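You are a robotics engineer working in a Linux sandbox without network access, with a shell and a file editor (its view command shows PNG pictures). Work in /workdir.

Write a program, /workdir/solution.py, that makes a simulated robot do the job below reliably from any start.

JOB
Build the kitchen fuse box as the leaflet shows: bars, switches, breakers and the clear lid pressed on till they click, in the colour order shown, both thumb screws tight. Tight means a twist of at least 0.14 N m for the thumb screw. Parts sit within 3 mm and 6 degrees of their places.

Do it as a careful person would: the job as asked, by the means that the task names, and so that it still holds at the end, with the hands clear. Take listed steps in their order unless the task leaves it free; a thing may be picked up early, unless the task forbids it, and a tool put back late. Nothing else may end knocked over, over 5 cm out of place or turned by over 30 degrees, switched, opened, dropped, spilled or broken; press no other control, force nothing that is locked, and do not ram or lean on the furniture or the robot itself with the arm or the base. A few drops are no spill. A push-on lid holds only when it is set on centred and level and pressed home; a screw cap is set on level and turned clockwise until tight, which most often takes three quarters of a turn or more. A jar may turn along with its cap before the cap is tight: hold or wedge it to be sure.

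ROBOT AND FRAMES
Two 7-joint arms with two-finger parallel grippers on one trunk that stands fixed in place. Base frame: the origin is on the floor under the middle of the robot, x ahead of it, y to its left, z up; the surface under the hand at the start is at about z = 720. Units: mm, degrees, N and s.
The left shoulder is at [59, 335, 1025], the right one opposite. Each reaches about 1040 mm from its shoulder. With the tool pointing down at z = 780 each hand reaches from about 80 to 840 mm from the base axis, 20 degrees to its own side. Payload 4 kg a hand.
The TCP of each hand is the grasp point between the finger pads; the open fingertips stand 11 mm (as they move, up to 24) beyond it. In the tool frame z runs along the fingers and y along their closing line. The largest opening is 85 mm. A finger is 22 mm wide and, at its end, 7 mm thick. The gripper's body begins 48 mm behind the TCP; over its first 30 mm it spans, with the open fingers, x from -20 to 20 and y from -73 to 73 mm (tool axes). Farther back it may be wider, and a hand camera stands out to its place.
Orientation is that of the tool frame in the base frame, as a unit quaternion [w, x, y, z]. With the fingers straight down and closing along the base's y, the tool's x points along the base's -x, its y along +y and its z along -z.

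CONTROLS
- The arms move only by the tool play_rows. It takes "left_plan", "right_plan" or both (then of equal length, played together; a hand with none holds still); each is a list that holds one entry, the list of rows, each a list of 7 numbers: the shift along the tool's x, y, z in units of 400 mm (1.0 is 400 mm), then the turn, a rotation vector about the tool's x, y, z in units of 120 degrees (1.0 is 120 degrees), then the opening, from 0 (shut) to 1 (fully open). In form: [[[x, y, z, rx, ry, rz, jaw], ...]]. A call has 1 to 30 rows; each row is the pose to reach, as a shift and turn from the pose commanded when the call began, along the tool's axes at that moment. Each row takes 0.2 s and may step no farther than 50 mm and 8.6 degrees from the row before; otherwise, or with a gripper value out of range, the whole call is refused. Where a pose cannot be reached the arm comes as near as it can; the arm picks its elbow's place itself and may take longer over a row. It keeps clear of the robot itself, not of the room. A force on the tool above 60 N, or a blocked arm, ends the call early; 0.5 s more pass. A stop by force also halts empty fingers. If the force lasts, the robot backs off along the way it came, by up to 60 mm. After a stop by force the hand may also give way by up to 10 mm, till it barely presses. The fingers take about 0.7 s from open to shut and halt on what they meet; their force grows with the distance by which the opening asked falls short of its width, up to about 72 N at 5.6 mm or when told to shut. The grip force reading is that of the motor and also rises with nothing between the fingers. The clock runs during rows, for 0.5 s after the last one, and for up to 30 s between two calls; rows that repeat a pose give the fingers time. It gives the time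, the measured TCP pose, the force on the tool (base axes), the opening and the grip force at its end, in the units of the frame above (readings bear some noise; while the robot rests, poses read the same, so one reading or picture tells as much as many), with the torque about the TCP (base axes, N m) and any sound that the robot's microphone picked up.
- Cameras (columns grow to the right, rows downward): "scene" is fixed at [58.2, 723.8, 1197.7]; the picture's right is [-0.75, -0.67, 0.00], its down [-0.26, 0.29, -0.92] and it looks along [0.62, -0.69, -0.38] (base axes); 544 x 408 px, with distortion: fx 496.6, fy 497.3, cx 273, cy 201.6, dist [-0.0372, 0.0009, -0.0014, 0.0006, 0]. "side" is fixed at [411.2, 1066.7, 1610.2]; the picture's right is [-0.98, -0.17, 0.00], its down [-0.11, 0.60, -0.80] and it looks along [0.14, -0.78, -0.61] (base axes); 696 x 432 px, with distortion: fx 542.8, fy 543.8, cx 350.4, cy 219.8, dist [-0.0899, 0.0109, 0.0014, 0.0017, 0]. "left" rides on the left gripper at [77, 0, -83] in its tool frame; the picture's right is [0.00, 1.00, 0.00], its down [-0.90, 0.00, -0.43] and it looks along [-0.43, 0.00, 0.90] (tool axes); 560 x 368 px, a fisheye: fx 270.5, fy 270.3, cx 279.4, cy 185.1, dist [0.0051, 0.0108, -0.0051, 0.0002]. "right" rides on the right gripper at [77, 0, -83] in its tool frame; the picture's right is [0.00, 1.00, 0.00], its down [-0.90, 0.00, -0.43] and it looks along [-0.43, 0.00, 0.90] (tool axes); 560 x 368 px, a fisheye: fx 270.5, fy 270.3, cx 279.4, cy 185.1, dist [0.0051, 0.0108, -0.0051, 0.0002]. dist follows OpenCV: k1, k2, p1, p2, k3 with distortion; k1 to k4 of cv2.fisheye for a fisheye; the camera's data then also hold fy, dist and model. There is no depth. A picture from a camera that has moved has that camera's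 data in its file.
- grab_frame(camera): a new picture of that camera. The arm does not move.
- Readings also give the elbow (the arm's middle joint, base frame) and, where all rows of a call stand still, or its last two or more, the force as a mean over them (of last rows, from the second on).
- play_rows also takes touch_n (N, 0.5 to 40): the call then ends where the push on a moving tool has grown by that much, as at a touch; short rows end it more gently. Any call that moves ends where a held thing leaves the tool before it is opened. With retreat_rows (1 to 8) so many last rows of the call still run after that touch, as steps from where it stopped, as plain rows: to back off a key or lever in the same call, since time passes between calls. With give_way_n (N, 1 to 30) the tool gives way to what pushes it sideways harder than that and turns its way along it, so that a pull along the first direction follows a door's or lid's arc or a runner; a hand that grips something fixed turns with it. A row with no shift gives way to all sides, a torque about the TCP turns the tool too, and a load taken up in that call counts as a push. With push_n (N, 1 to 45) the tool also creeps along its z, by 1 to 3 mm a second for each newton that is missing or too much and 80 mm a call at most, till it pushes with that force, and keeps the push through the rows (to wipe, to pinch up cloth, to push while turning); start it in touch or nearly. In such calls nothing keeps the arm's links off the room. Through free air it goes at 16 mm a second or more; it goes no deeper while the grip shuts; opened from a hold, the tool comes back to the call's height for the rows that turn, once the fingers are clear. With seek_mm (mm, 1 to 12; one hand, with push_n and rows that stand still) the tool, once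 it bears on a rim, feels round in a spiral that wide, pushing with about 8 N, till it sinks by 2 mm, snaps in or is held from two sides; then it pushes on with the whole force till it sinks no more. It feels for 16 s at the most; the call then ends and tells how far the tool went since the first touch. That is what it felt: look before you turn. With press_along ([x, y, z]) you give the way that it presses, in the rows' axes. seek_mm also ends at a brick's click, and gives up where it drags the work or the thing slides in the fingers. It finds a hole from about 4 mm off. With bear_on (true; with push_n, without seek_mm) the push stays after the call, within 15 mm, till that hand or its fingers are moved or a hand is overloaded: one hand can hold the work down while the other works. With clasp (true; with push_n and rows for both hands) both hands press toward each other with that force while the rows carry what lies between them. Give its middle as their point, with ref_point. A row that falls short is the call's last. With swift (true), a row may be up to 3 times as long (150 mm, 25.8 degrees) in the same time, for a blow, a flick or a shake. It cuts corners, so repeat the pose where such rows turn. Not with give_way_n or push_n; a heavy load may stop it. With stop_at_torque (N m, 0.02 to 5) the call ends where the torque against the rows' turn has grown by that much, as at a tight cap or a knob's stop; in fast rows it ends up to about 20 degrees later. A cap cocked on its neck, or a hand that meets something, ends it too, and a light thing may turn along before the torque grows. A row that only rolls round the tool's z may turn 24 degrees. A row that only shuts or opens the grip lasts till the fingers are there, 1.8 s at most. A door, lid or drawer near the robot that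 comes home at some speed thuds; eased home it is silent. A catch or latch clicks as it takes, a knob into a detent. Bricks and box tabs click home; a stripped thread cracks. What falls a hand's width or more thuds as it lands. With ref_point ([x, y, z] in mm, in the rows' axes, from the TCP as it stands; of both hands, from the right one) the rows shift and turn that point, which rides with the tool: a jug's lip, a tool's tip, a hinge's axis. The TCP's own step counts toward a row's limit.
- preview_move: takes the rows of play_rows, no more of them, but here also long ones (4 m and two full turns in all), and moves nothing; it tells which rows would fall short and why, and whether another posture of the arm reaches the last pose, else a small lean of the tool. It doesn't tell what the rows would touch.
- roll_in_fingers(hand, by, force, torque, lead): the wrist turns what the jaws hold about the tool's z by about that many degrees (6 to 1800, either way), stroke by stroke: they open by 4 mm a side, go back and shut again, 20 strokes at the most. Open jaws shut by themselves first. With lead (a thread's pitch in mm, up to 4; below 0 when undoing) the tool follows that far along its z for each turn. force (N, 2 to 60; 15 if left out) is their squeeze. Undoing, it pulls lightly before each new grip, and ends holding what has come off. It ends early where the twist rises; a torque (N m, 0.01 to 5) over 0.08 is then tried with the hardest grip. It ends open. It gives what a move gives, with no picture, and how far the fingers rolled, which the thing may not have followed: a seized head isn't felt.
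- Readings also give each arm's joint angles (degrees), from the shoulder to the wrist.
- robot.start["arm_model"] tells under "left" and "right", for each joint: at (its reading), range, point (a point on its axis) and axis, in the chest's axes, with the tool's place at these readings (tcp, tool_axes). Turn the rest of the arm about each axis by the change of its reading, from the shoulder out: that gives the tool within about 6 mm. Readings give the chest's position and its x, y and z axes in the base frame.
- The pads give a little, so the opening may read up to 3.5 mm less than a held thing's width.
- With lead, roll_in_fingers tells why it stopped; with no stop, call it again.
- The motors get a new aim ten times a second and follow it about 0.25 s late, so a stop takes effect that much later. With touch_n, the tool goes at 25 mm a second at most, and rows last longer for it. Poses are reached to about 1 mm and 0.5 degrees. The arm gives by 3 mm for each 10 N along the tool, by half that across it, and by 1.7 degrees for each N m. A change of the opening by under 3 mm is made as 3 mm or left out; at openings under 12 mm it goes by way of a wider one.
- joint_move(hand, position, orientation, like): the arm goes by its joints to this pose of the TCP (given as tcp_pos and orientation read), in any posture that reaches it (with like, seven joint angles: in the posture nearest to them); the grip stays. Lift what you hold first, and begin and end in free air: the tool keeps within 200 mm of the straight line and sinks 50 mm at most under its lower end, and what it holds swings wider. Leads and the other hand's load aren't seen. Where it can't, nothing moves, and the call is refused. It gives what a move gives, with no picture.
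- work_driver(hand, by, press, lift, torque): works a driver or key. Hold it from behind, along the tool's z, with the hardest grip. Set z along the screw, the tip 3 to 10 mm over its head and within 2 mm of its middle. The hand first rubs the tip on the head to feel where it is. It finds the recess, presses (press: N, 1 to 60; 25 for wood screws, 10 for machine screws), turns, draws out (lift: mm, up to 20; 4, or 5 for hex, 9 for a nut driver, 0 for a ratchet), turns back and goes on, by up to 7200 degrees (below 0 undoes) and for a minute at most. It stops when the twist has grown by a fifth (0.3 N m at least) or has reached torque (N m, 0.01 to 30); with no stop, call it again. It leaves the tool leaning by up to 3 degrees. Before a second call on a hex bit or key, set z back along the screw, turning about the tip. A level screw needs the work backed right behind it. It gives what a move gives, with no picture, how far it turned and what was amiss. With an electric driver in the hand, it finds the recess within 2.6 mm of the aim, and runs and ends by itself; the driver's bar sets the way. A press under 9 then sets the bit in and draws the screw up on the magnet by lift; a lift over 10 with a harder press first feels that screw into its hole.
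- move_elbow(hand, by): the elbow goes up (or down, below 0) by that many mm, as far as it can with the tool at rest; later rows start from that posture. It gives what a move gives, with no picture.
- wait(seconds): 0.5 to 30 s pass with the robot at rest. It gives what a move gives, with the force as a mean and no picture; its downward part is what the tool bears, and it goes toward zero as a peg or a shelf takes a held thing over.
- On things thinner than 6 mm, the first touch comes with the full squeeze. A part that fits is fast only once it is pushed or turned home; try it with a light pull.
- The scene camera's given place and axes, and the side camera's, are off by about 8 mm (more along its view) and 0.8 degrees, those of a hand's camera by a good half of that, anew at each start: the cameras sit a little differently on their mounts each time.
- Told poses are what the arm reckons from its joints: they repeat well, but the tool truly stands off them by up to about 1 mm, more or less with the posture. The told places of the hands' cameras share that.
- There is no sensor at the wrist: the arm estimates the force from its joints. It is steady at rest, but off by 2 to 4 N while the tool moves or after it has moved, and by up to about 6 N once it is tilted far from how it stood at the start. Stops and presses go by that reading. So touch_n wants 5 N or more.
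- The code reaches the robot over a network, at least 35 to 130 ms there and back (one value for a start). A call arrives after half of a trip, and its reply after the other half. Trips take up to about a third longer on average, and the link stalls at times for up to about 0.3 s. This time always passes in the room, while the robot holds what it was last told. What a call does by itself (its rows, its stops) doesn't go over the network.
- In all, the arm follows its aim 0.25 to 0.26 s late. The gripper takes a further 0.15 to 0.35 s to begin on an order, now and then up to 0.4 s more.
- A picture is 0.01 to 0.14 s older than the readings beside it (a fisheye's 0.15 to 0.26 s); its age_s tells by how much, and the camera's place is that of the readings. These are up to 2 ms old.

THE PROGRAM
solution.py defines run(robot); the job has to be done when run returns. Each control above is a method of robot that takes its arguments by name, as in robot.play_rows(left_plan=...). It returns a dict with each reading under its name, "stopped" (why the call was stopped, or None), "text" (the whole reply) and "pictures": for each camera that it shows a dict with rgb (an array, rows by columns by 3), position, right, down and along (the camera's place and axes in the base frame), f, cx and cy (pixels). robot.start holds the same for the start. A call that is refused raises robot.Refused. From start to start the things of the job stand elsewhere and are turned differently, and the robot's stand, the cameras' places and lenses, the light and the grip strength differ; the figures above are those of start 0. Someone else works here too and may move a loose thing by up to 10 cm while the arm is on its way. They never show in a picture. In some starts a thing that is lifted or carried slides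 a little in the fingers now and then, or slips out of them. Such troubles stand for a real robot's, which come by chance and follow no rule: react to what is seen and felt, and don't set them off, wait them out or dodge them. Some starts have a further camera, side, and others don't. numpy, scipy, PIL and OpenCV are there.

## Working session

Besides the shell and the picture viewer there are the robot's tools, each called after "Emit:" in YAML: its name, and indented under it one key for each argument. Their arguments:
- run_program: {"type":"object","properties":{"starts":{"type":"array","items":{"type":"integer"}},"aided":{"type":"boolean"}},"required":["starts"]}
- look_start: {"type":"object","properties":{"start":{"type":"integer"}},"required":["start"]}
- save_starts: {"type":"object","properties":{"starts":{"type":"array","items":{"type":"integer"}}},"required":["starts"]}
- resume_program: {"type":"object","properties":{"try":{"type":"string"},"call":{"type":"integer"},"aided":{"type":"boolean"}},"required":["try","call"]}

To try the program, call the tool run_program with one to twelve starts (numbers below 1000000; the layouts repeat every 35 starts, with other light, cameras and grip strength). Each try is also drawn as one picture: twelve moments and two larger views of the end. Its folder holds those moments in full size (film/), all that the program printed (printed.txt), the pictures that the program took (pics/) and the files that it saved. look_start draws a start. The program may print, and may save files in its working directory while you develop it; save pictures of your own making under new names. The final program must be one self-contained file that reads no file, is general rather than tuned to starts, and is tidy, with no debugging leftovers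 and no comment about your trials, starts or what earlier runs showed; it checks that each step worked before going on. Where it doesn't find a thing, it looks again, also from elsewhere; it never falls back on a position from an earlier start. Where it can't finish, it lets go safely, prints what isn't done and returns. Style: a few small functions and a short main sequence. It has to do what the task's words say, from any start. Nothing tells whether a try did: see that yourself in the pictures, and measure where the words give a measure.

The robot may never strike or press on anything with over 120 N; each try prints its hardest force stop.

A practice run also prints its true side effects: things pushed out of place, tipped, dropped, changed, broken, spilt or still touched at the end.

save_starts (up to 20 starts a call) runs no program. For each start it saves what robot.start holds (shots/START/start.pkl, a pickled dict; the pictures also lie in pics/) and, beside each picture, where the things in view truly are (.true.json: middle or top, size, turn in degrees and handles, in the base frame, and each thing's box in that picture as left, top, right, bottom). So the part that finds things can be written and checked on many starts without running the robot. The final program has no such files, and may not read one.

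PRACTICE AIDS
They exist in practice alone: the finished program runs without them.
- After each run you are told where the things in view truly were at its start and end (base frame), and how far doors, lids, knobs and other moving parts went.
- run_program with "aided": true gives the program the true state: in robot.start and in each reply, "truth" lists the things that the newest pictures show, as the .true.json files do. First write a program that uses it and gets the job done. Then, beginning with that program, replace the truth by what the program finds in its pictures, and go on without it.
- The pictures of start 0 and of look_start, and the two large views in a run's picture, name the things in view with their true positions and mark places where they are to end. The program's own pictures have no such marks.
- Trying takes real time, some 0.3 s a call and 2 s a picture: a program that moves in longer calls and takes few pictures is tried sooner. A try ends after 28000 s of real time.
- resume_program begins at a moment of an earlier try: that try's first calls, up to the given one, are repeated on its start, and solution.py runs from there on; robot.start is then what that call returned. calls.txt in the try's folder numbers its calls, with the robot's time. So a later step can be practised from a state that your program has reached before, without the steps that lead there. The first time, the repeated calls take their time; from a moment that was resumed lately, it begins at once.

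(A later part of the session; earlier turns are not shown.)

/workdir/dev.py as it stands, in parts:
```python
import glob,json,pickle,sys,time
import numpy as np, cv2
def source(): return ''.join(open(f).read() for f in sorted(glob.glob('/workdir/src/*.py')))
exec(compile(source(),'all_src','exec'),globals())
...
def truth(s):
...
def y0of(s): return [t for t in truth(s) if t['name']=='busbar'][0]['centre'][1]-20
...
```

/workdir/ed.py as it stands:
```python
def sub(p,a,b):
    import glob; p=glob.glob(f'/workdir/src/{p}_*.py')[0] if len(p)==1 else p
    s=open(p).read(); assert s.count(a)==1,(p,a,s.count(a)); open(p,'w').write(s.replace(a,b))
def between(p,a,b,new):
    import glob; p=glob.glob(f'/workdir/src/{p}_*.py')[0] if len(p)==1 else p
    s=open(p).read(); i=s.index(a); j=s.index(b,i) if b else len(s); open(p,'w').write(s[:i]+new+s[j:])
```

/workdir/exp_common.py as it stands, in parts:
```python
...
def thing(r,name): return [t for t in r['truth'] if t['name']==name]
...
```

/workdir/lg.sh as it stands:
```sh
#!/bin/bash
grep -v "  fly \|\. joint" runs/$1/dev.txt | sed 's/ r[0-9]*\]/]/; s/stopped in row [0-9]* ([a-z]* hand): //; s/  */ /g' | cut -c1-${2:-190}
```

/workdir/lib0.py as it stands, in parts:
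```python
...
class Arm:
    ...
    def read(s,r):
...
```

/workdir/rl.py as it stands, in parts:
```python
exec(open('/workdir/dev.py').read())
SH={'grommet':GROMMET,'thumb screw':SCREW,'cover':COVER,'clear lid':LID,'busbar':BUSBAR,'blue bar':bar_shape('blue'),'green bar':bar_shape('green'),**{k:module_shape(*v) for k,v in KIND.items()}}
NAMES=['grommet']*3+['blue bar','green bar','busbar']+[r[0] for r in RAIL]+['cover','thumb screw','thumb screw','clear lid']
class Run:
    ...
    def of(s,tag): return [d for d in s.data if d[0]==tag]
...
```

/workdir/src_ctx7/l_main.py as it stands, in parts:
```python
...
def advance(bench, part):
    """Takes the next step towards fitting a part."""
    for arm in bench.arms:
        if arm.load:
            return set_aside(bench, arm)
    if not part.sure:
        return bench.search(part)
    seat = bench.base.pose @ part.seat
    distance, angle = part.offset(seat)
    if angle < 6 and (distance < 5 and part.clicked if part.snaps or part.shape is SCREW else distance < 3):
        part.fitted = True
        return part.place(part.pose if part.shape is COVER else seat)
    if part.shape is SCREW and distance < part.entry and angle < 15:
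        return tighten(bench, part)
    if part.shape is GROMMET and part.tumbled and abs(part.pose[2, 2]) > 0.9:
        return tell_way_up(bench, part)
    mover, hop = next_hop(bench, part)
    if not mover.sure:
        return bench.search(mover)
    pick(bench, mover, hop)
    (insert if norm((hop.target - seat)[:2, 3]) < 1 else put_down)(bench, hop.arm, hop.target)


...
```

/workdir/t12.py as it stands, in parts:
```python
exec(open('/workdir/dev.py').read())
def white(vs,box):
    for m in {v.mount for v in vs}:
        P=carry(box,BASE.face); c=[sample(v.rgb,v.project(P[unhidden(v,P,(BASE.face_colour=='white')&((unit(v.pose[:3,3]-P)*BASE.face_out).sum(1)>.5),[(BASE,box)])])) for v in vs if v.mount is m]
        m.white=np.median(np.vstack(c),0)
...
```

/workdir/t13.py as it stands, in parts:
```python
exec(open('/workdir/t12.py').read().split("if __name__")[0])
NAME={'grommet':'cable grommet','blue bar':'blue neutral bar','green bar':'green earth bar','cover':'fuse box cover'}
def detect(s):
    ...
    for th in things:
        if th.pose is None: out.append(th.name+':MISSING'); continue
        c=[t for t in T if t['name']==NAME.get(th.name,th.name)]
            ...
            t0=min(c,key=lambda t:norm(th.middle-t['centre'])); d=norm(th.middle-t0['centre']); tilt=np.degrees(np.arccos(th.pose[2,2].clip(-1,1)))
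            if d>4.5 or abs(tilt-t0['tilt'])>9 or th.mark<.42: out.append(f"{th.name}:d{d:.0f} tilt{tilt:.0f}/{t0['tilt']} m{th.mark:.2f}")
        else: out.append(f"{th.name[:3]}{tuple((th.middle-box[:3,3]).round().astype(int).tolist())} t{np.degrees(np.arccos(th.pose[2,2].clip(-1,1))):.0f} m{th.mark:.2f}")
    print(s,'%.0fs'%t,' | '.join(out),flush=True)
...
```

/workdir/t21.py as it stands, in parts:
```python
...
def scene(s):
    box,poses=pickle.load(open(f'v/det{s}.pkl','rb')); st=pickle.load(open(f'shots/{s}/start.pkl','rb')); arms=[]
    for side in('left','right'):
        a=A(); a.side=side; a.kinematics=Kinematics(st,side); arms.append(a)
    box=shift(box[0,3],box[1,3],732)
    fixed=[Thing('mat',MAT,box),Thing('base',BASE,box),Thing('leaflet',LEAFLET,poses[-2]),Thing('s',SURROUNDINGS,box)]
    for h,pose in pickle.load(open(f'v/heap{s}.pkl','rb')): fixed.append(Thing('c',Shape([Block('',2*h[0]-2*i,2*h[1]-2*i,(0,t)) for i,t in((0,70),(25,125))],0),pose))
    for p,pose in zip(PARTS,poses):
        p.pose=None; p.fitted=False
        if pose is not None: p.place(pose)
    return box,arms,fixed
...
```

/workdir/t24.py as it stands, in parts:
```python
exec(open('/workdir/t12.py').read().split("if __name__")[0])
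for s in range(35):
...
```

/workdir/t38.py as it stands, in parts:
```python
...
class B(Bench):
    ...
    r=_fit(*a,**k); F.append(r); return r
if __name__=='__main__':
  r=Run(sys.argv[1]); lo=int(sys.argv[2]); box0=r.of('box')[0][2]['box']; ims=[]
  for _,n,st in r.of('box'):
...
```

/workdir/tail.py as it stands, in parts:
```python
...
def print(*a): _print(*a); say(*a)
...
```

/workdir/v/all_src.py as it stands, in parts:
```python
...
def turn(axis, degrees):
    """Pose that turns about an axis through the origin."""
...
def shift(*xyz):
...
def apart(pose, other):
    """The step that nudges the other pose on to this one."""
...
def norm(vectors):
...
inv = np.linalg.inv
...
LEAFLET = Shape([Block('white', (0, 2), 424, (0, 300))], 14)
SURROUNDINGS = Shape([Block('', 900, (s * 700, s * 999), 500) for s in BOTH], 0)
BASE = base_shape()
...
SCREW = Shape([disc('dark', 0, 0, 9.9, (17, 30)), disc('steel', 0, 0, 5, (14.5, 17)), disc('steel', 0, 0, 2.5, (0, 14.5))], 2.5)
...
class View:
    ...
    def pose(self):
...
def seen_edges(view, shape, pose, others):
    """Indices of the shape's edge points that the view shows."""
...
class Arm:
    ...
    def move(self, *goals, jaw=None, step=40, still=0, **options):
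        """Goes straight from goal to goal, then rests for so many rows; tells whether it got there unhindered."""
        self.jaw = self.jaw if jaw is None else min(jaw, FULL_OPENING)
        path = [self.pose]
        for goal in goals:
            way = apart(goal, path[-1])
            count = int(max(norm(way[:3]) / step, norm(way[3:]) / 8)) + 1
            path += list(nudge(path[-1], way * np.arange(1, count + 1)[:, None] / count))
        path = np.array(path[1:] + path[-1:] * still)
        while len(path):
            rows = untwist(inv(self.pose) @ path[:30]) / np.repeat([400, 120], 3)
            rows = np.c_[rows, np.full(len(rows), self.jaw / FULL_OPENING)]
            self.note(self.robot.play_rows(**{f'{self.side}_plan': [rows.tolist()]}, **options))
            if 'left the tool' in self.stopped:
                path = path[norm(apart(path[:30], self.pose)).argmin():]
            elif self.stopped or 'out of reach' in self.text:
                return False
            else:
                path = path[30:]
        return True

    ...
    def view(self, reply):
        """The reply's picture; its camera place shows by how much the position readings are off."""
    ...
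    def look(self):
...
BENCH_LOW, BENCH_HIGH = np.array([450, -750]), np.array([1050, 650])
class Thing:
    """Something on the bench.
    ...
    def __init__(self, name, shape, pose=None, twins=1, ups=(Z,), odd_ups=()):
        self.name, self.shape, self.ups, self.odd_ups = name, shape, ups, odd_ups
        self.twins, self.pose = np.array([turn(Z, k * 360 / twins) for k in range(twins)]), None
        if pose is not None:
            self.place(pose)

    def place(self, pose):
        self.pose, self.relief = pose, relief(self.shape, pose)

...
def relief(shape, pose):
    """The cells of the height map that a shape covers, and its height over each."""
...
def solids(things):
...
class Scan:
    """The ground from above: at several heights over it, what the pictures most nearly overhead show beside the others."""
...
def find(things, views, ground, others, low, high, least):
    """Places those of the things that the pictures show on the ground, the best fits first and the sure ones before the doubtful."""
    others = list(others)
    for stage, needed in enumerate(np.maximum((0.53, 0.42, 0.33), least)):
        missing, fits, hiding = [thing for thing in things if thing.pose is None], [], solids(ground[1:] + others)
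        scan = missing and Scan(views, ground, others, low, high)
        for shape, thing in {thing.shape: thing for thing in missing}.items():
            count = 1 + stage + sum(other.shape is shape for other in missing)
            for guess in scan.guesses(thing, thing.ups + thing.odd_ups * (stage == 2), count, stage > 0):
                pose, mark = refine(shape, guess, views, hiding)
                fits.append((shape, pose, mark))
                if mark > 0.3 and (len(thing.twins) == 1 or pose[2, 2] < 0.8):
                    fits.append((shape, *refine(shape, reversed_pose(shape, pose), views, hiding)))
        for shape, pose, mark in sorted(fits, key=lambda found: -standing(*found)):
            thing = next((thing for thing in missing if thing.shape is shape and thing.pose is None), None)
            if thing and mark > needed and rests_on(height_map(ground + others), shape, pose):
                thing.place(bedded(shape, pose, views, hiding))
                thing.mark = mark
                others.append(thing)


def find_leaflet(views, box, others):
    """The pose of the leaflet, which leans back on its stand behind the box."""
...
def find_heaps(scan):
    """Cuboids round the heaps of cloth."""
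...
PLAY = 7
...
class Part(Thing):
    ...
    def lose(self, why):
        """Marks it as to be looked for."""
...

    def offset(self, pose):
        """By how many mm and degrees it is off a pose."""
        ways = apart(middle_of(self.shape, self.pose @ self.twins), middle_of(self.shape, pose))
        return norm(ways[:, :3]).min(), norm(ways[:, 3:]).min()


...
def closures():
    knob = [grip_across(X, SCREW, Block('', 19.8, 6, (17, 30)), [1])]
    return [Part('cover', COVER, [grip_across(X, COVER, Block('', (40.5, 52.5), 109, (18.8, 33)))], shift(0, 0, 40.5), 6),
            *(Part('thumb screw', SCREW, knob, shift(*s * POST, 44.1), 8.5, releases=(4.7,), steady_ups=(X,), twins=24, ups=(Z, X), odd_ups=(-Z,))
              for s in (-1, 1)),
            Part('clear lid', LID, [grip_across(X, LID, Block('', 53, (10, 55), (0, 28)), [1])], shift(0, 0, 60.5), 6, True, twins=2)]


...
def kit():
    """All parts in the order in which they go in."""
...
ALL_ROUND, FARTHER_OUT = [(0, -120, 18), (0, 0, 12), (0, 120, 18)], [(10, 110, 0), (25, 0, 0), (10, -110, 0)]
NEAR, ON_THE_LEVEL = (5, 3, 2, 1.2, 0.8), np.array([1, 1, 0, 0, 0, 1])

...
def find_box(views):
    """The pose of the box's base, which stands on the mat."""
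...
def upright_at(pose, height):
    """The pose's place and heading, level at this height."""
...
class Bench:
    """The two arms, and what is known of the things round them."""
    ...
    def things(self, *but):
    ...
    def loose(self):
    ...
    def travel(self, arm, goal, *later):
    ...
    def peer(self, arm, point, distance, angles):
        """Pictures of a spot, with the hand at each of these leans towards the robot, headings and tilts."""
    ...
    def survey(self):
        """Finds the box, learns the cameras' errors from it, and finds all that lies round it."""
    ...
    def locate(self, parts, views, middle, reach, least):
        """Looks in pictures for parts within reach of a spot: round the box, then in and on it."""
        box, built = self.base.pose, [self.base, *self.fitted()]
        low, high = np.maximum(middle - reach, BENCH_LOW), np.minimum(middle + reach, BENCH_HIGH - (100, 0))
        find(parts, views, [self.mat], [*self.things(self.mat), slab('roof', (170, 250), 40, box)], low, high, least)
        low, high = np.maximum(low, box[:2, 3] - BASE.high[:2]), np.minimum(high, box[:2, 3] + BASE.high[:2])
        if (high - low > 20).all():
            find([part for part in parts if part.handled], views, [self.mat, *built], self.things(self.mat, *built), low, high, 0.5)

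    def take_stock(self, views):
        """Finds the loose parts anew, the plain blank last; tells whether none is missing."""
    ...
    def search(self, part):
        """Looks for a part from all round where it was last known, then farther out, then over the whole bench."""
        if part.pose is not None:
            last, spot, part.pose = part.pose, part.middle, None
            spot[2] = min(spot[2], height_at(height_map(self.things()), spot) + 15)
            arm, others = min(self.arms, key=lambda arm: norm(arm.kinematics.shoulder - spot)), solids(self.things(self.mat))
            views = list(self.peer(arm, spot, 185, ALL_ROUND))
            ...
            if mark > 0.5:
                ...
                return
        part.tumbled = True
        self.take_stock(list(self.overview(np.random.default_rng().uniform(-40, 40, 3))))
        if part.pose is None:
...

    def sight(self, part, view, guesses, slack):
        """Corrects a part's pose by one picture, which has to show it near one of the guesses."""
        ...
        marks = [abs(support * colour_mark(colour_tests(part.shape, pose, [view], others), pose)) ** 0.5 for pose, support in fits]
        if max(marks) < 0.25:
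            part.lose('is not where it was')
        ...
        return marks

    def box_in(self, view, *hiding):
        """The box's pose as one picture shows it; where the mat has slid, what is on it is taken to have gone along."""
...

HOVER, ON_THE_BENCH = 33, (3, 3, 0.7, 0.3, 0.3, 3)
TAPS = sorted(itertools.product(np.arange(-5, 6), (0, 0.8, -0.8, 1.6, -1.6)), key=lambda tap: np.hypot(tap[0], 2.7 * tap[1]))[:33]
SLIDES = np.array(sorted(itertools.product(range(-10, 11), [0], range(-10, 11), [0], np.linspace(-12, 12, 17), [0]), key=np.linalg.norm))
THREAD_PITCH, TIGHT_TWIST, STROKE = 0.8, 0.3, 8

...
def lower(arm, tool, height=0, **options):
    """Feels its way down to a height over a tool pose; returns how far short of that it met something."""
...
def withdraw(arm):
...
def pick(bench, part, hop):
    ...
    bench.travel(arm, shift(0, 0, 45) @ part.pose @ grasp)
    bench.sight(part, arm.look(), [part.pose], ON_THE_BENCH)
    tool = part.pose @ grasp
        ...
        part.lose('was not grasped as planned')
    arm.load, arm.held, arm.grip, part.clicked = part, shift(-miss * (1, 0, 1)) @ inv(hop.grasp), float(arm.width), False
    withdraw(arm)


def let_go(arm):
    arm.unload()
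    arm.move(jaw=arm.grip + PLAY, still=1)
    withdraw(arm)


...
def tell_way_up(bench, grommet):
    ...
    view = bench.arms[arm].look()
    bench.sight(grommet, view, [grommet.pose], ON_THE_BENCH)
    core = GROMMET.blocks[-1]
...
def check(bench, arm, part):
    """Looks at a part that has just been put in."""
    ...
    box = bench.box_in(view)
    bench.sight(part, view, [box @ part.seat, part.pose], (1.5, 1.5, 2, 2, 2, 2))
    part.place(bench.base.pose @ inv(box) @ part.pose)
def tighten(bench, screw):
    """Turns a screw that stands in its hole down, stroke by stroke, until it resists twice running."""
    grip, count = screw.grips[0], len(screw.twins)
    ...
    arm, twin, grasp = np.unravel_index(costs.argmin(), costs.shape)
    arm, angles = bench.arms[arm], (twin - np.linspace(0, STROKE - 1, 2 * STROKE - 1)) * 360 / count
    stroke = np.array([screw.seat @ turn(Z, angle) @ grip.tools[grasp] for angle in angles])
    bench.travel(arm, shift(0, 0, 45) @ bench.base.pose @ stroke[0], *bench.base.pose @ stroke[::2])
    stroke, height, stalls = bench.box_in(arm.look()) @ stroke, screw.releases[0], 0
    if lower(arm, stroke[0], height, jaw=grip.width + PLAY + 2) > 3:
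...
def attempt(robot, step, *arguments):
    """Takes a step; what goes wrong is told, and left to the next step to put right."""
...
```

View /workdir/v/a.png

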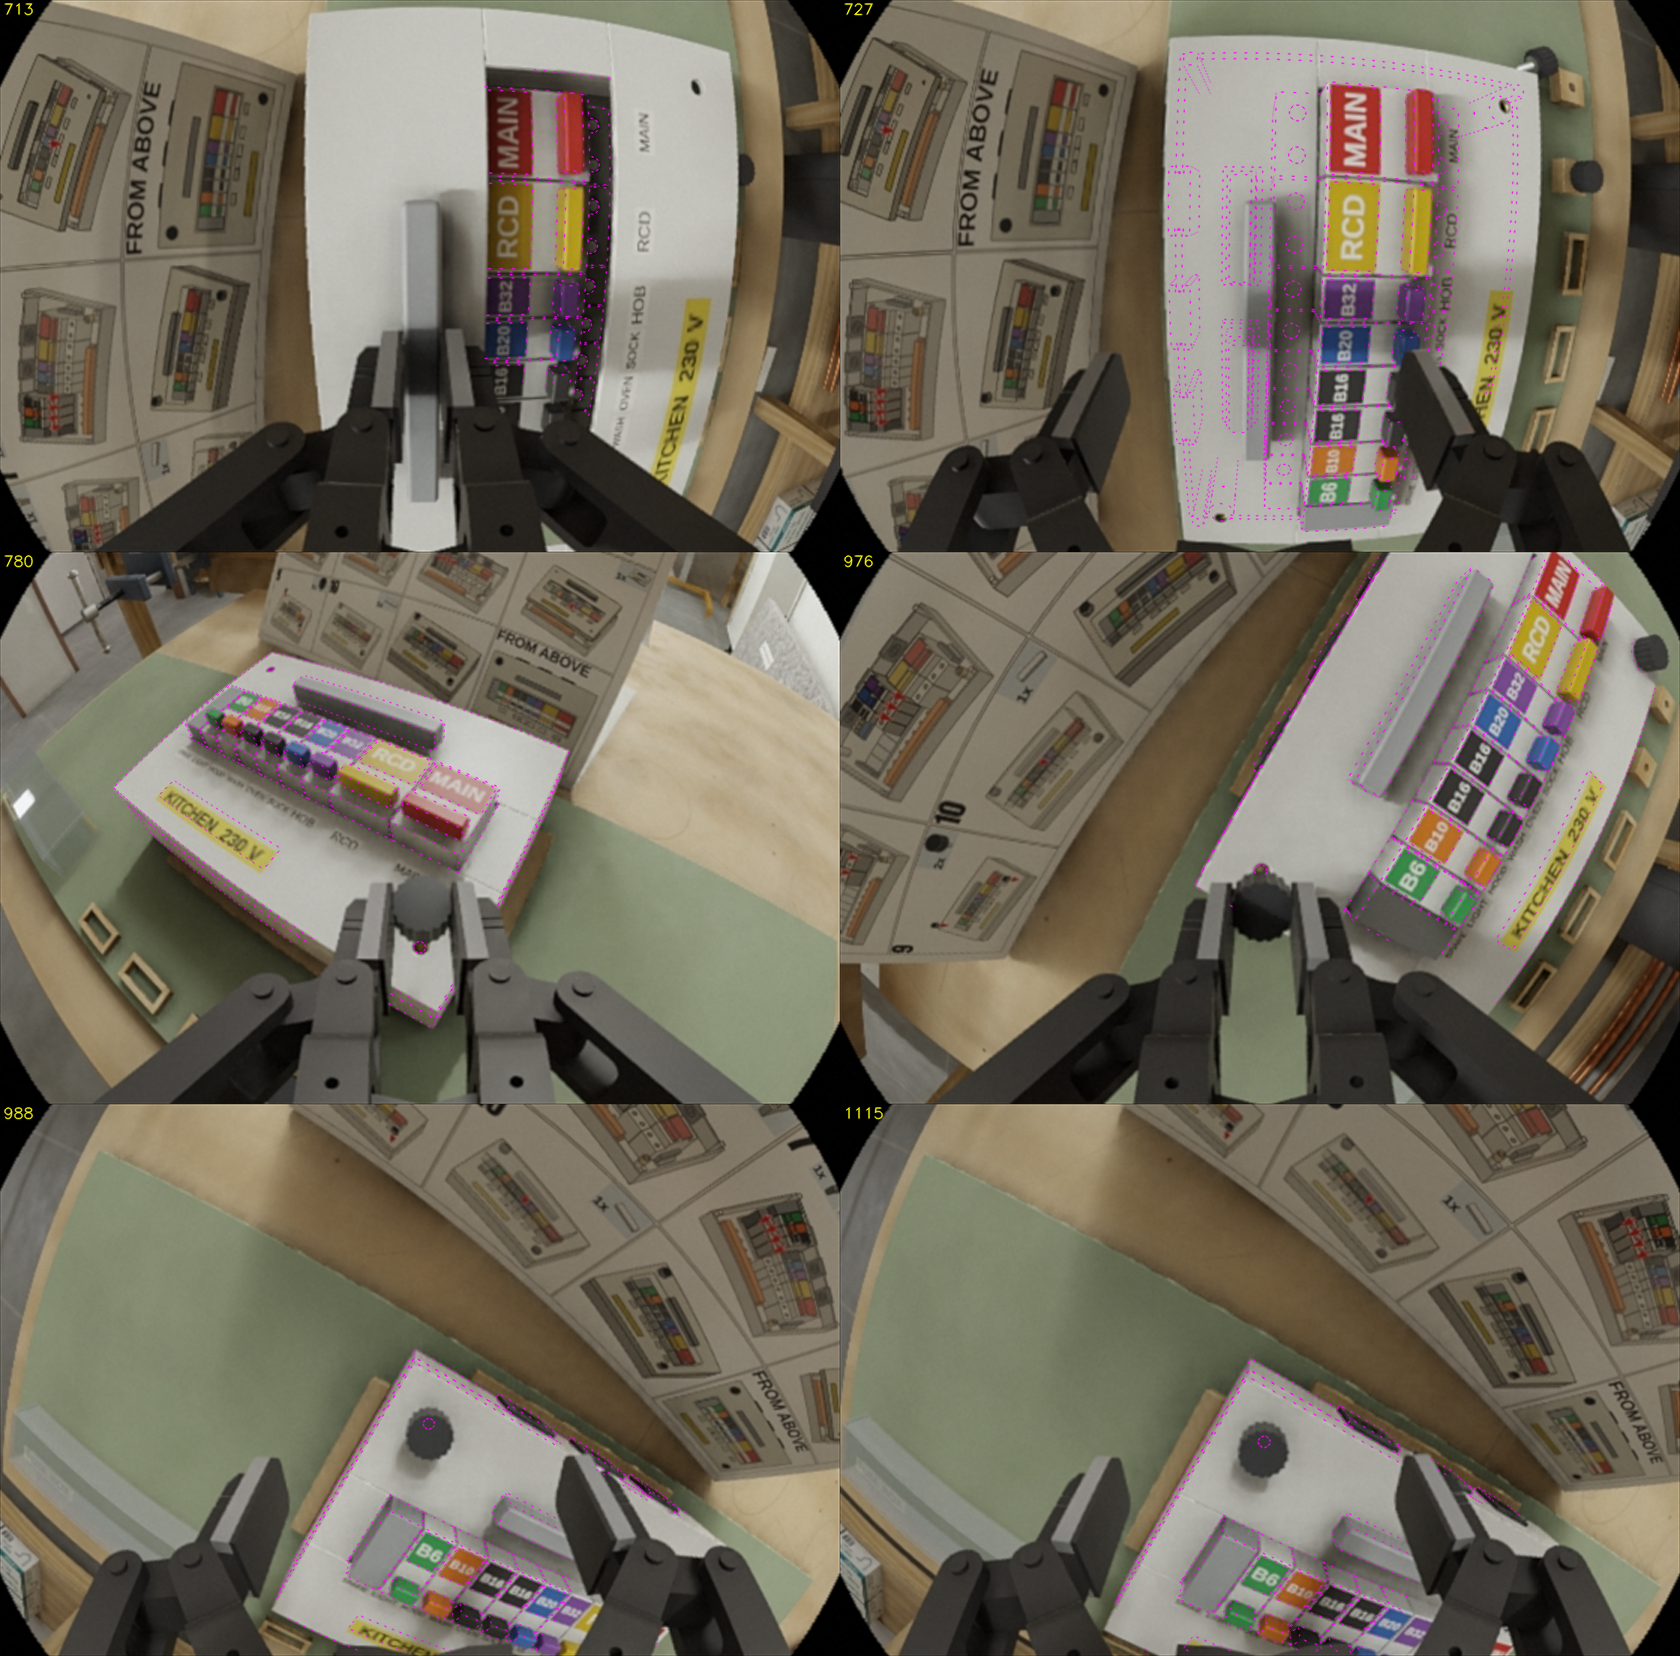

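```bash
cd /workdir && cat > t39.py <<'E'
exec(open('/workdir/t38.py').read().split("if __name__")[0])
for name in ('018_start1','018_start2','017_start1','017_start2'):
  r=Run(name); 
  if not r.of('box'): continue
  box0=r.of('box')[0][2]['box']; res=collections.defaultdict(list)
  for _,n,st in r.of('box'):
    st=dict(st); old=st['box']; st['box']=box0; st['parts']=[(None if p[0] is None else box0@inv(old)@p[0],*p[1:]) for p in st['parts']]
    if any(a['load'] is not None for a in st['arms']): continue
    v=r.view(n)
    for i in (0,1,2,3,4,5,15,16,17):
        b=B(st); p=K[i]
        if name=='018_start1' and n>380: K[5].fitted=False; K[5].pose=None
        if (i<6 and K[8].fitted) or (i>15 and not K[15].fitted) or (i==15 and not K[14].fitted): continue
        there=p.pose is not None and p.offset(box0@p.seat)[0]<8; p.fitted=False
        box=b.box_in(v); g=box@p.seat; 
        if there and i>15: g=shift(0,0,p.pose[2,3]-(box0@p.seat)[2,3])@g
        p.place(g); vis=len(seen_edges(v,p.shape,g,solids(b.things(p,b.mat))))
        try: m=max(b.sight(p,v,[g,g],(1.5,1.5,2,2,2,2)))
        except Trouble: m=0
        res[p.name,there].append(f'{m:.2f}/{vis}/{p.offset(g)[0]:.1f}')
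  print(name)
  for k in sorted(res): print('  ',k,' '.join(res[k]))
E
cat > t40.py <<'E'
exec(open('/workdir/t38.py').read().split("if __name__")[0])
NAME={'grommet':'cable grommet','blue bar':'blue neutral bar','green bar':'green earth bar','cover':'fuse box cover'}
exec(open('/workdir/t12.py').read().split("def white")[1].join(['def white','']).split('\ndef ')[0].split('\nif __name__')[0])
fit=_fit
for s in map(int,sys.argv[1:]):
    vs,M=survey(s); y0=y0of(s); t=time.time(); fb=find_box(vs); box,q=fit(BASE,shift(707,y0,732),vs); white(vs,box); box=upright_at(box,732)
    K=kit(); b=B(dict(box=box,parts=[(None,0,0,0,0)]*19,arms=[dict(load=None,held=None)]*2))
    L=find_leaflet(vs,box,solids([b.base]))[0]; b.scenery=[Thing('leaflet',LEAFLET,L),Thing('clutter',SURROUNDINGS,box),*find_heaps(Scan(vs,[b.mat],[],BENCH_LOW,BENCH_HIGH))]
    b.take_stock(vs); T=truth(s); out=[f'box{fb[1]:.2f}/{norm(fb[0][:3,3]-box[:3,3]):.0f}']
    for th in K:
        if th.pose is None: out.append(th.name+':MISSING'); continue
        c=[t for t in T if t['name']==NAME.get(th.name,th.name)]
        if c and th.name!='thumb screw':
            t0=min(c,key=lambda t:norm(th.middle-t['centre'])); d=norm(th.middle-t0['centre']); tilt=np.degrees(np.arccos(th.pose[2,2].clip(-1,1)))
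            if d>4 or abs(tilt-t0['tilt'])>9 or th.mark<.45: out.append(f"{th.name}:d{d:.0f} tilt{tilt:.0f}/{t0['tilt']} m{th.mark:.2f}")
        else: out.append(f"{th.name[:3]}{tuple((th.middle-box[:3,3]).round().astype(int).tolist())} t{np.degrees(np.arccos(th.pose[2,2].clip(-1,1))):.0f} m{th.mark:.2f}".replace(', ',','))
    print(s,'%.0fs'%(time.time()-t),' | '.join(out),flush=True)
    pickle.dump((box,[th.pose for th in K]+[L,None]),open(f'v/det{s}.pkl','wb'))
E
grep -n "def white" -A8 t12.py; export OMP_NUM_THREADS=1; (timeout 560 python3 t40.py $(seq 0 7) > v/o1.txt 2>&1 &); timeout 500 python3 t39.py; cat v/o1.txt
```

```text
2:def white(vs,box):
3-    for m in {v.mount for v in vs}:
4-        P=carry(box,BASE.face); c=[sample(v.rgb,v.project(P[unhidden(v,P,(BASE.face_colour=='white')&((unit(v.pose[:3,3]-P)*BASE.face_out).sum(1)>.5),[(BASE,box)])])) for v in vs if v.mount is m]
5-        m.white=np.median(np.vstack(c),0)
6-if __name__=='__main__':
7-  for s in map(int,sys.argv[1:]):
8-    vs,M=survey(s,cal=False); y0=y0of(s); t=time.time()
9-    base=Thing('base',BASE); scan=Scan(vs,BENCH_LOW,BENCH_HIGH); H=height_map([])+12
10-    G=scan.guesses(base,H); R=[refine(BASE,g,vs,[]) for g in G]
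018_start1
   ('blue bar', np.False_) 0.00/101/9.8 0.00/103/9.3 0.00/68/10.4
   ('blue bar', np.True_) 0.60/100/0.7 0.57/108/0.4 0.57/127/3.0 0.54/109/0.6 0.47/140/0.9
   ('busbar', np.False_) 0.00/202/0.0 0.00/204/0.0 0.00/124/0.0 0.00/208/0.0 0.00/132/0.0 0.00/208/0.0 0.00/184/0.0 0.00/172/0.0
   ('cover', np.True_) 0.67/200/1.7 0.47/316/1.6 0.68/163/1.3 0.66/155/1.2 0.67/161/1.4 0.68/161/1.3 0.68/163/1.2 0.62/224/1.1 0.56/215/1.8 0.48/161/1.6 0.48/120/1.7 0.47/143/1.1 0.59/175/1.2 0.60/162/0.7
   ('green bar', np.False_) 0.31/75/6.8 0.00/106/10.9 0.00/100/12.1 0.00/110/11.6
   ('green bar', np.True_) 0.59/100/1.2 0.53/131/3.3 0.47/83/1.2 0.50/113/2.7
   ('grommet', np.False_) 0.81/61/2.1 0.38/75/2.1 0.36/76/3.3 0.80/61/1.7 0.46/74/2.3 0.81/61/2.1
   ('grommet', np.True_) 0.78/75/1.3 0.67/75/0.7 0.71/75/1.4 0.84/61/1.3 0.72/80/1.0 0.75/80/1.2 0.72/77/1.3 0.78/77/0.6 0.82/61/1.0 0.76/78/1.5 0.77/78/0.6 0.72/78/1.2 0.55/30/1.4 0.00/3/0.0 0.72/59/1.5 0.70/80/1.3 0.77/54/0.3 0.00/0/0.0
   ('thumb screw', np.False_) 0.00/39/0.0 0.00/0/0.0 0.00/0/0.0 0.00/0/0.0 0.00/0/0.0 0.00/0/0.0 0.00/0/0.0
   ('thumb screw', np.True_) 0.76/38/1.7 0.85/40/2.7 0.85/40/2.5 0.83/40/1.5 0.86/40/2.4 0.86/32/2.5 0.85/34/2.5 0.75/8/2.4 0.76/38/2.2 0.00/0/0.0 0.86/43/1.8 0.00/0/0.0 0.84/38/1.9 0.00/0/0.0 0.85/43/1.3 0.00/0/0.0 0.81/37/1.6 0.77/38/1.0 0.41/39/0.9
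018_start2
   ('blue bar', np.False_) 0.47/121/5.1 0.00/104/9.9 0.00/80/8.7
   ('blue bar', np.True_) 0.49/142/1.5
   ('busbar', np.False_) 0.00/59/0.0 0.00/186/0.0 0.00/123/0.0 0.00/134/0.0
   ('green bar', np.False_) 0.26/40/3.8 0.00/103/8.6 0.00/99/0.0 0.40/135/5.3
   ('grommet', np.False_) 0.77/71/0.7 0.00/80/0.0 0.00/91/45.0 0.74/64/2.1 0.00/80/0.0 0.80/63/1.5
   ('grommet', np.True_) 0.75/78/1.8 0.72/78/2.2 0.75/78/1.6 0.76/67/0.8 0.80/88/0.9 0.68/88/2.0
0 71s box0.46/0 | grommet:d0 tilt180/0 m0.64 | green bar:d1 tilt90/90 m0.40 | thu(-154,-145,15) t0 m0.55 | thu(-154,-85,15) t0 m0.51 | cle(-158,318,14) t0 m0.55Traceback (most recent call last):
  File "/workdir/t39.py", line 11, in <module>
    b=B(st); p=K[i]
  File "<string>", line 7, in __init__
ValueError: not enough values to unpack (expected 5, got 4)
```

```bash
cd /workdir && export OMP_NUM_THREADS=1; cp -r src src_t40; sed -i "s|sorted(glob.glob('/workdir/src/\*.py'))|sorted(glob.glob('/workdir/'+os.environ.get('SRC','src')+'/*.py'))|; s|^import glob,json|import os,glob,json|" dev.py; (SRC=src_t40 nohup python3 t40.py $(seq 8 21) > v/o2.txt 2>&1 &); sleep 420; cat v/o1.txt v/o2.txt
```

```text
0 71s box0.46/0 | grommet:d0 tilt180/0 m0.64 | green bar:d1 tilt90/90 m0.40 | thu(-154,-145,15) t0 m0.55 | thu(-154,-85,15) t0 m0.51 | cle(-158,318,14) t0 m0.55
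1 68s box0.44/0 | thu(-123,-151,10) t90 m0.63 | thu(-155,-85,15) t0 m0.48 | cle(-141,283,14) t0 m0.59
2 46s box0.43/0 | thu(-108,-120,10) t90 m0.59 | thu(-154,-145,15) t0 m0.50 | cle(-140,283,14) t0 m0.58
3 45s box0.43/0 | thu(-155,-119,10) t90 m0.60 | thu(129,-70,-2) t90 m0.45 | cle(-140,284,14) t0 m0.56
4 56s box0.44/0 | thu(-132,-99,10) t90 m0.59 | thu(114,35,-2) t90 m0.52 | cle(-176,263,14) t0 m0.63
5 54s box0.48/0 | thu(-131,-165,10) t90 m0.60 | thu(-154,-85,15) t0 m0.48 | cle(-141,284,14) t0 m0.56
6 48s box0.42/0 | thu(-133,-104,10) t90 m0.62 | thu(-154,-145,15) t0 m0.49 | cle(-168,260,14) t0 m0.48
7 46s box0.43/0 | thu(-141,-164,10) t90 m0.60 | thu(-121,-99,10) t90 m0.56 | cle(-140,283,14) t0 m0.59
8 71s box0.35/3 | grommet:d6 tilt0/0 m0.65 | grommet:d6 tilt0/0 m0.59 | busbar:d5 tilt0/0 m0.54 | cover:d6 tilt0/0 m0.48 | thu(-154,-144,15) t0 m0.48 | thu(101,-291,3) t0 m0.39 | cle(-140,289,14) t0 m0.55
9 56s box0.41/0 | thu(-110,-137,10) t90 m0.60 | thu(-154,-85,15) t0 m0.43 | cle(-176,274,14) t0 m0.46
10 52s box0.46/0 | thu(-154,-145,15) t0 m0.50 | thu(-154,-85,15) t0 m0.49 | cle(-140,284,14) t0 m0.56
11 48s box0.44/0 | thu(-154,-85,15) t0 m0.48 | thu(114,-94,-2) t90 m0.52 | cle(-161,246,14) t0 m0.54
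12 45s box0.46/0 | thu(-110,-92,10) t90 m0.59 | thu(-154,-23,10) t90 m0.55 | cle(-141,283,14) t0 m0.72
13 47s box0.41/0 | thu(-117,-123,10) t90 m0.59 | thu(-154,-85,15) t0 m0.49 | cle(-141,283,14) t0 m0.64
14 44s box0.43/0 | thu(-114,-89,10) t90 m0.53 | thu(-154,-85,15) t0 m0.47 | cle(-171,239,14) t0 m0.51
```

```bash
cd /workdir && cat > p3.py <<'E'
from ed import *
sub('f',"self.twins, self.pose = np.array([turn(Z, k * 360 / twins) for k in range(twins)]), None","self.twins, self.pose, self.last = np.array([turn(Z, k * 360 / twins) for k in range(twins)]), None, None")
sub('f',"        self.pose, self.relief = pose, relief(self.shape, pose)","        self.pose, self.last, self.relief = pose, pose, relief(self.shape, pose)")
sub('f','''            count = 1 + stage + sum(other.shape is shape for other in missing)
            for guess in scan.guesses(thing, thing.ups + thing.odd_ups * (stage == 2), count, stage > 0):
''','''            alike = [other.last for other in missing if other.shape is shape]
            guesses = scan.guesses(thing, thing.ups + thing.odd_ups * (stage == 2), 1 + stage + len(alike), stage > 0)
            for guess in guesses + [last for last in alike if last is not None]:
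''')
sub('j',"self.things(self.mat, *built), low, high, 0.5)","self.things(self.mat, *built), low, high, max(least, 0.42))")
between('j','            arm, others = min(self.arms','        part.tumbled = True\n        self.take','''            arm, views = min(self.arms, key=lambda arm: norm(arm.kinematics.shoulder - spot)), []
            for distance, angles, reach, least in ((185, ALL_ROUND, 90, 0.5), (320, FARTHER_OUT, 230, 0)):
                views += self.peer(arm, spot, distance, angles)
                self.locate([part], views, spot[:2], reach, least)
                if part.pose is not None:
                    way, angle = part.offset(last)
                    part.sure, part.tumbled = way < 90 or part.pose[2, 2] > 0.9, part.tumbled or way > 10 or angle > 20
                    return
''')
sub('j',"def sight(self, part, view, guesses, slack):","def sight(self, part, view, guesses, slack=ON_THE_BENCH, least=0.25):")
sub('j',"if max(marks) < 0.25:","if max(marks) < least:")
sub('j',"NEAR, ON_THE_LEVEL = (5, 3, 2, 1.2, 0.8), np.array([1, 1, 0, 0, 0, 1])","NEAR, ON_THE_LEVEL, ON_THE_BENCH = (5, 3, 2, 1.2, 0.8), np.array([1, 1, 0, 0, 0, 1]), (3, 3, 0.7, 0.3, 0.3, 3)")
sub('k',"HOVER, ON_THE_BENCH = 33, (3, 3, 0.7, 0.3, 0.3, 3)","HOVER = 33")
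sub('k',"[part.pose], ON_THE_BENCH)","[part.pose])")
sub('k',"[grommet.pose], ON_THE_BENCH)","[grommet.pose])")
sub('k',"(1.5, 1.5, 2, 2, 2, 2))","(1.5, 1.5, 2, 2, 2, 2), 0.5)")
sub('k',"    arm.load, arm.held, arm.grip, part.clicked = part, shift(-miss * (1, 0, 1)) @ inv(hop.grasp), float(arm.width), False\n",
"    arm.load, arm.held, arm.grip = part, shift(-miss * (1, 0, 1)) @ inv(hop.grasp), float(arm.width)\n    part.handled, part.clicked = True, False\n")
sub('k','''    let_go(arm)
    check(bench, arm, part)
''','''    let_go(arm)
    part.fit_in(bench.base.pose) if part.snaps else check(bench, arm, part)
''')
sub('i','''    def offset(self''','''    def fit_in(self, box):
        self.fitted = True
        self.place(box @ self.seat)

    def offset(self''')
sub('e',"int(max(norm(way[:3]) / step, norm(way[3:]) / 8)) + 1","int(max(norm(way[:3]) / step, norm(way[3:]) / (24 if options.get('swift') else 8))) + 1")
sub('k',"THREAD_PITCH, TIGHT_TWIST, STROKE = 0.8, 0.3, 8","THREAD_PITCH, TIGHT_TWIST, STROKE, SQUEEZE = 0.8, 0.3, 8, 4")
between('k','    arm, angles = bench.arms[arm]','','''    arm, angles = bench.arms[arm], (twin - np.arange(STROKE)) * 360 / count
    stroke = np.array([shift(0, 0, THREAD_PITCH * (angle - angles[-1]) / 360) @ screw.seat @ turn(Z, angle) @ grip.tools[grasp] for angle in angles])
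    bench.travel(arm, shift(0, 0, 45) @ bench.base.pose @ stroke[0], *bench.base.pose @ stroke)
    stroke, stalls = bench.box_in(arm.look(), ) @ stroke, 0
    if lower(arm, stroke[0], jaw=grip.width + PLAY + 2) > 3:
        screw.lose('is not free for the fingers')
    for _ in range(40):
        arm.move(arm.pose, *stroke[1:], jaw=grip.width - SQUEEZE, stop_at_torque=TIGHT_TWIST, swift=not stalls)
        done, gripped = norm(apart(stroke, arm.pose)[:, 3:]).argmin(), arm.width > grip.width - 2
        stalls = stalls + 1 if 'torque' in arm.stopped and (done < 5 or not stalls) else 0
        arm.move(arm.pose, *stroke[:max(done, 1)][::-1], jaw=grip.width + PLAY + 2, swift=True)
        if stalls == 3 or not gripped:
            break
    withdraw(arm)
    if stalls < 3:
        screw.lose('does not get tight')
    screw.fit_in(bench.base.pose)
''')
sub('k',"arm.look(), ) @","arm.look()) @")
sub('k','until it resists twice running','until it resists three times running')
between('l','    if angle < 6 and (distance','    if part.shape is SCREW and distance','''    if angle < 6 and distance < 3 and not part.snaps and part.shape is not SCREW:
        return part.fit_in(bench.base.pose)
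''')
E
python3 p3.py; sed -n '/^def advance/,$p' src/l_main.py; cat v/o1.txt v/o2.txt | tail -8
```

```text
def advance(bench, part):
    """Takes the next step towards fitting a part."""
    for arm in bench.arms:
        if arm.load:
            return set_aside(bench, arm)
    if not part.sure:
        return bench.search(part)
    seat = bench.base.pose @ part.seat
    distance, angle = part.offset(seat)
    if angle < 6 and distance < 3 and not part.snaps and part.shape is not SCREW:
        return part.fit_in(bench.base.pose)
    if part.shape is SCREW and distance < part.entry and angle < 15:
        return tighten(bench, part)
    if part.shape is GROMMET and part.tumbled and abs(part.pose[2, 2]) > 0.9:
        return tell_way_up(bench, part)
    mover, hop = next_hop(bench, part)
    if not mover.sure:
        return bench.search(mover)
    pick(bench, mover, hop)
    (insert if norm((hop.target - seat)[:2, 3]) < 1 else put_down)(bench, hop.arm, hop.target)


def attempt(robot, step, *arguments):
    """Takes a step; what goes wrong is told, and left to the next step to put right."""
    try:
        step(*arguments)
    except (Trouble, robot.Refused) as trouble:
        print(f'Trouble: {trouble}')


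def run(robot):
    bench = Bench(robot)
    for _ in range(2):
        if bench.base.pose is None:
            attempt(robot, bench.survey)
    for part in bench.parts if bench.base.pose is not None else ():
        for _ in range(20):
            if not part.fitted:
                attempt(robot, advance, bench, part)
        if not part.fitted:
            break
    for arm in bench.arms:
        if arm.load:
            attempt(robot, set_aside, bench, arm)
        attempt(robot, bench.park, arm)
    print('Not done: ' + ', '.join(part.name for part in bench.loose()) if bench.loose() else 'The fuse box is built.')
8 71s box0.35/3 | grommet:d6 tilt0/0 m0.65 | grommet:d6 tilt0/0 m0.59 | busbar:d5 tilt0/0 m0.54 | cover:d6 tilt0/0 m0.48 | thu(-154,-144,15) t0 m0.48 | thu(101,-291,3) t0 m0.39 | cle(-140,289,14) t0 m0.55
9 56s box0.41/0 | thu(-110,-137,10) t90 m0.60 | thu(-154,-85,15) t0 m0.43 | cle(-176,274,14) t0 m0.46
10 52s box0.46/0 | thu(-154,-145,15) t0 m0.50 | thu(-154,-85,15) t0 m0.49 | cle(-140,284,14) t0 m0.56
11 48s box0.44/0 | thu(-154,-85,15) t0 m0.48 | thu(114,-94,-2) t90 m0.52 | cle(-161,246,14) t0 m0.54
12 45s box0.46/0 | thu(-110,-92,10) t90 m0.59 | thu(-154,-23,10) t90 m0.55 | cle(-141,283,14) t0 m0.72
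13 47s box0.41/0 | thu(-117,-123,10) t90 m0.59 | thu(-154,-85,15) t0 m0.49 | cle(-141,283,14) t0 m0.64
14 44s box0.43/0 | thu(-114,-89,10) t90 m0.53 | thu(-154,-85,15) t0 m0.47 | cle(-171,239,14) t0 m0.51
15 52s box0.42/0 | thu(-124,-159,10) t90 m0.56 | thu(-154,-85,15) t0 m0.43 | cle(-140,284,14) t0 m0.56
```

```bash
cd /workdir && cat > p4.py <<'E'
from ed import *
between('l','def attempt(','','''def attempt(robot, step, *arguments):
    """Takes a step and tells whether it went well; what went wrong is left to the next step to put right."""
    try:
        step(*arguments)
    except (Trouble, robot.Refused) as trouble:
        print(f'Trouble: {trouble}')
        return False
    return True


def fit_part(robot, bench, part):
    """Keeps at one part until it is in or has given too much trouble."""
    patience = 36
    while patience > 0 and not part.fitted:
        patience -= 1 if attempt(robot, advance, bench, part) else 3
    return part.fitted


def run(robot):
    bench = Bench(robot)
    if attempt(robot, bench.survey) or attempt(robot, bench.survey):
        for part in bench.parts:
            if not fit_part(robot, bench, part):
                break
    for arm in bench.arms:
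        if arm.load:
            attempt(robot, set_aside, bench, arm)
        attempt(robot, bench.park, arm)
    print('Not done: ' + ', '.join(part.name for part in bench.loose()) if bench.loose() else 'The fuse box is built.')
''')
E
python3 p4.py; for r in 018_start1 018_start2; do ./lg.sh $r | grep -B1 "  *check" | grep -v "^--" | grep sight | head -5; done; cat ortho.py; python3 ortho.py 8; cat runs/007_start8/printed.txt
```

```text
[138 t265] sight grommet [-0.7 -0.2 -2. -0.1 1.5 0.1] [0.8, 0.19, 0.8] TRUE cable grommet [-0.3 1.1 1.9] yaw-90.0 tilt0
[166 t302] sight grommet [-0.9 0.2 -1.7 -0. 1.5 -0.3] [0.78, 0.32, 0.78] TRUE cable grommet [0.2 0.4 1.9] yaw-90.0 tilt0
[197 t346] sight grommet [-1. -0.4 -2. -0.2 1.6 0.1] [0.8, 0.21, 0.79] TRUE cable grommet [0.1 0.8 2. ] yaw-90.0 tilt0
[222 t381] sight blue bar [ -0.2 -0.1 -0.6 -1.7 0.2 179.2] [0.39, 0.39, 0.39] TRUE blue neutral bar [-0.1 1. 1.4] yaw90.0 tilt0
[297 t514] sight green bar [ 0.3 0.7 0.9 -0.1 -1.3 -0.3] [0.35, 0.33, 0.35] TRUE green earth bar [-0.8 -0.1 -0.2] yaw90.0 tilt0
[135 t258] sight grommet [-0.7 -0.2 -0.3 -0.4 1.8 0.5] [0.77, 0.56, 0.77] TRUE cable grommet [ 1. 0.7 -1.1] yaw-90.0 tilt0
[164 t300] sight grommet [-0.6 -0.1 -2.1 0.1 1.2 0.1] [0.73, 0.0, 0.72] TRUE cable grommet [ 0.3 -1.1 0.6] yaw-90.0 tilt0
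[235 t424] sight grommet [-0.9 -0.1 -1.4 0.4 0.7 -0.3] [0.79, 0.39, 0.78] TRUE cable grommet [ 0.5 -1.1 -0.1] yaw90.0 tilt0
from geo import *
from ba import files,fmask
import glob,sys
def rundir(s): return [d for d in glob.glob(f'runs/00[6-9]_start{s}')][0]
def truth(s):
    th={}
    for f in glob.glob(f'shots/{s}/pics/*.true.json'):
        for t in json.load(open(f))['things']: th[(t['name'],tuple(t['centre']))]=t
    return list(th.values())
def y0of(s): return [t for t in truth(s) if t['name']=='busbar'][0]['centre'][1]-20
def ortho(s,res=1.1):
    y0=y0of(s); cs=[load(f) for f in files(rundir(s))]
    u,v=np.meshgrid(np.arange(0,1000,res),np.arange(0,460,res)); P=np.stack([900-v,y0+510-u,0*u+738],-1)
    best=np.full(u.shape,1e9); out=np.zeros(u.shape+(3,),np.uint8)
    for c in cs:
        m=c.project(P).astype(np.float32); ok=cv2.remap(fmask(c),m[...,0],m[...,1],cv2.INTER_NEAREST)>0
        d=np.linalg.norm(P-c.pos,axis=-1)+(~ok)*1e4; im=cv2.remap(c.rgb,m[...,0],m[...,1],cv2.INTER_CUBIC)
        out[d<best]=im[d<best]; best=np.minimum(best,d)
    cv2.putText(out,str(s),(5,25),0,0.9,(0,255,255),2); return out
if __name__=='__main__':
    ims=[ortho(int(s)) for s in sys.argv[1:]]
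    if len(ims)%2: ims.append(ims[0]*0)
    save('v/a.png',np.vstack([np.hstack(ims[i:i+2]) for i in range(0,len(ims),2)]))
```

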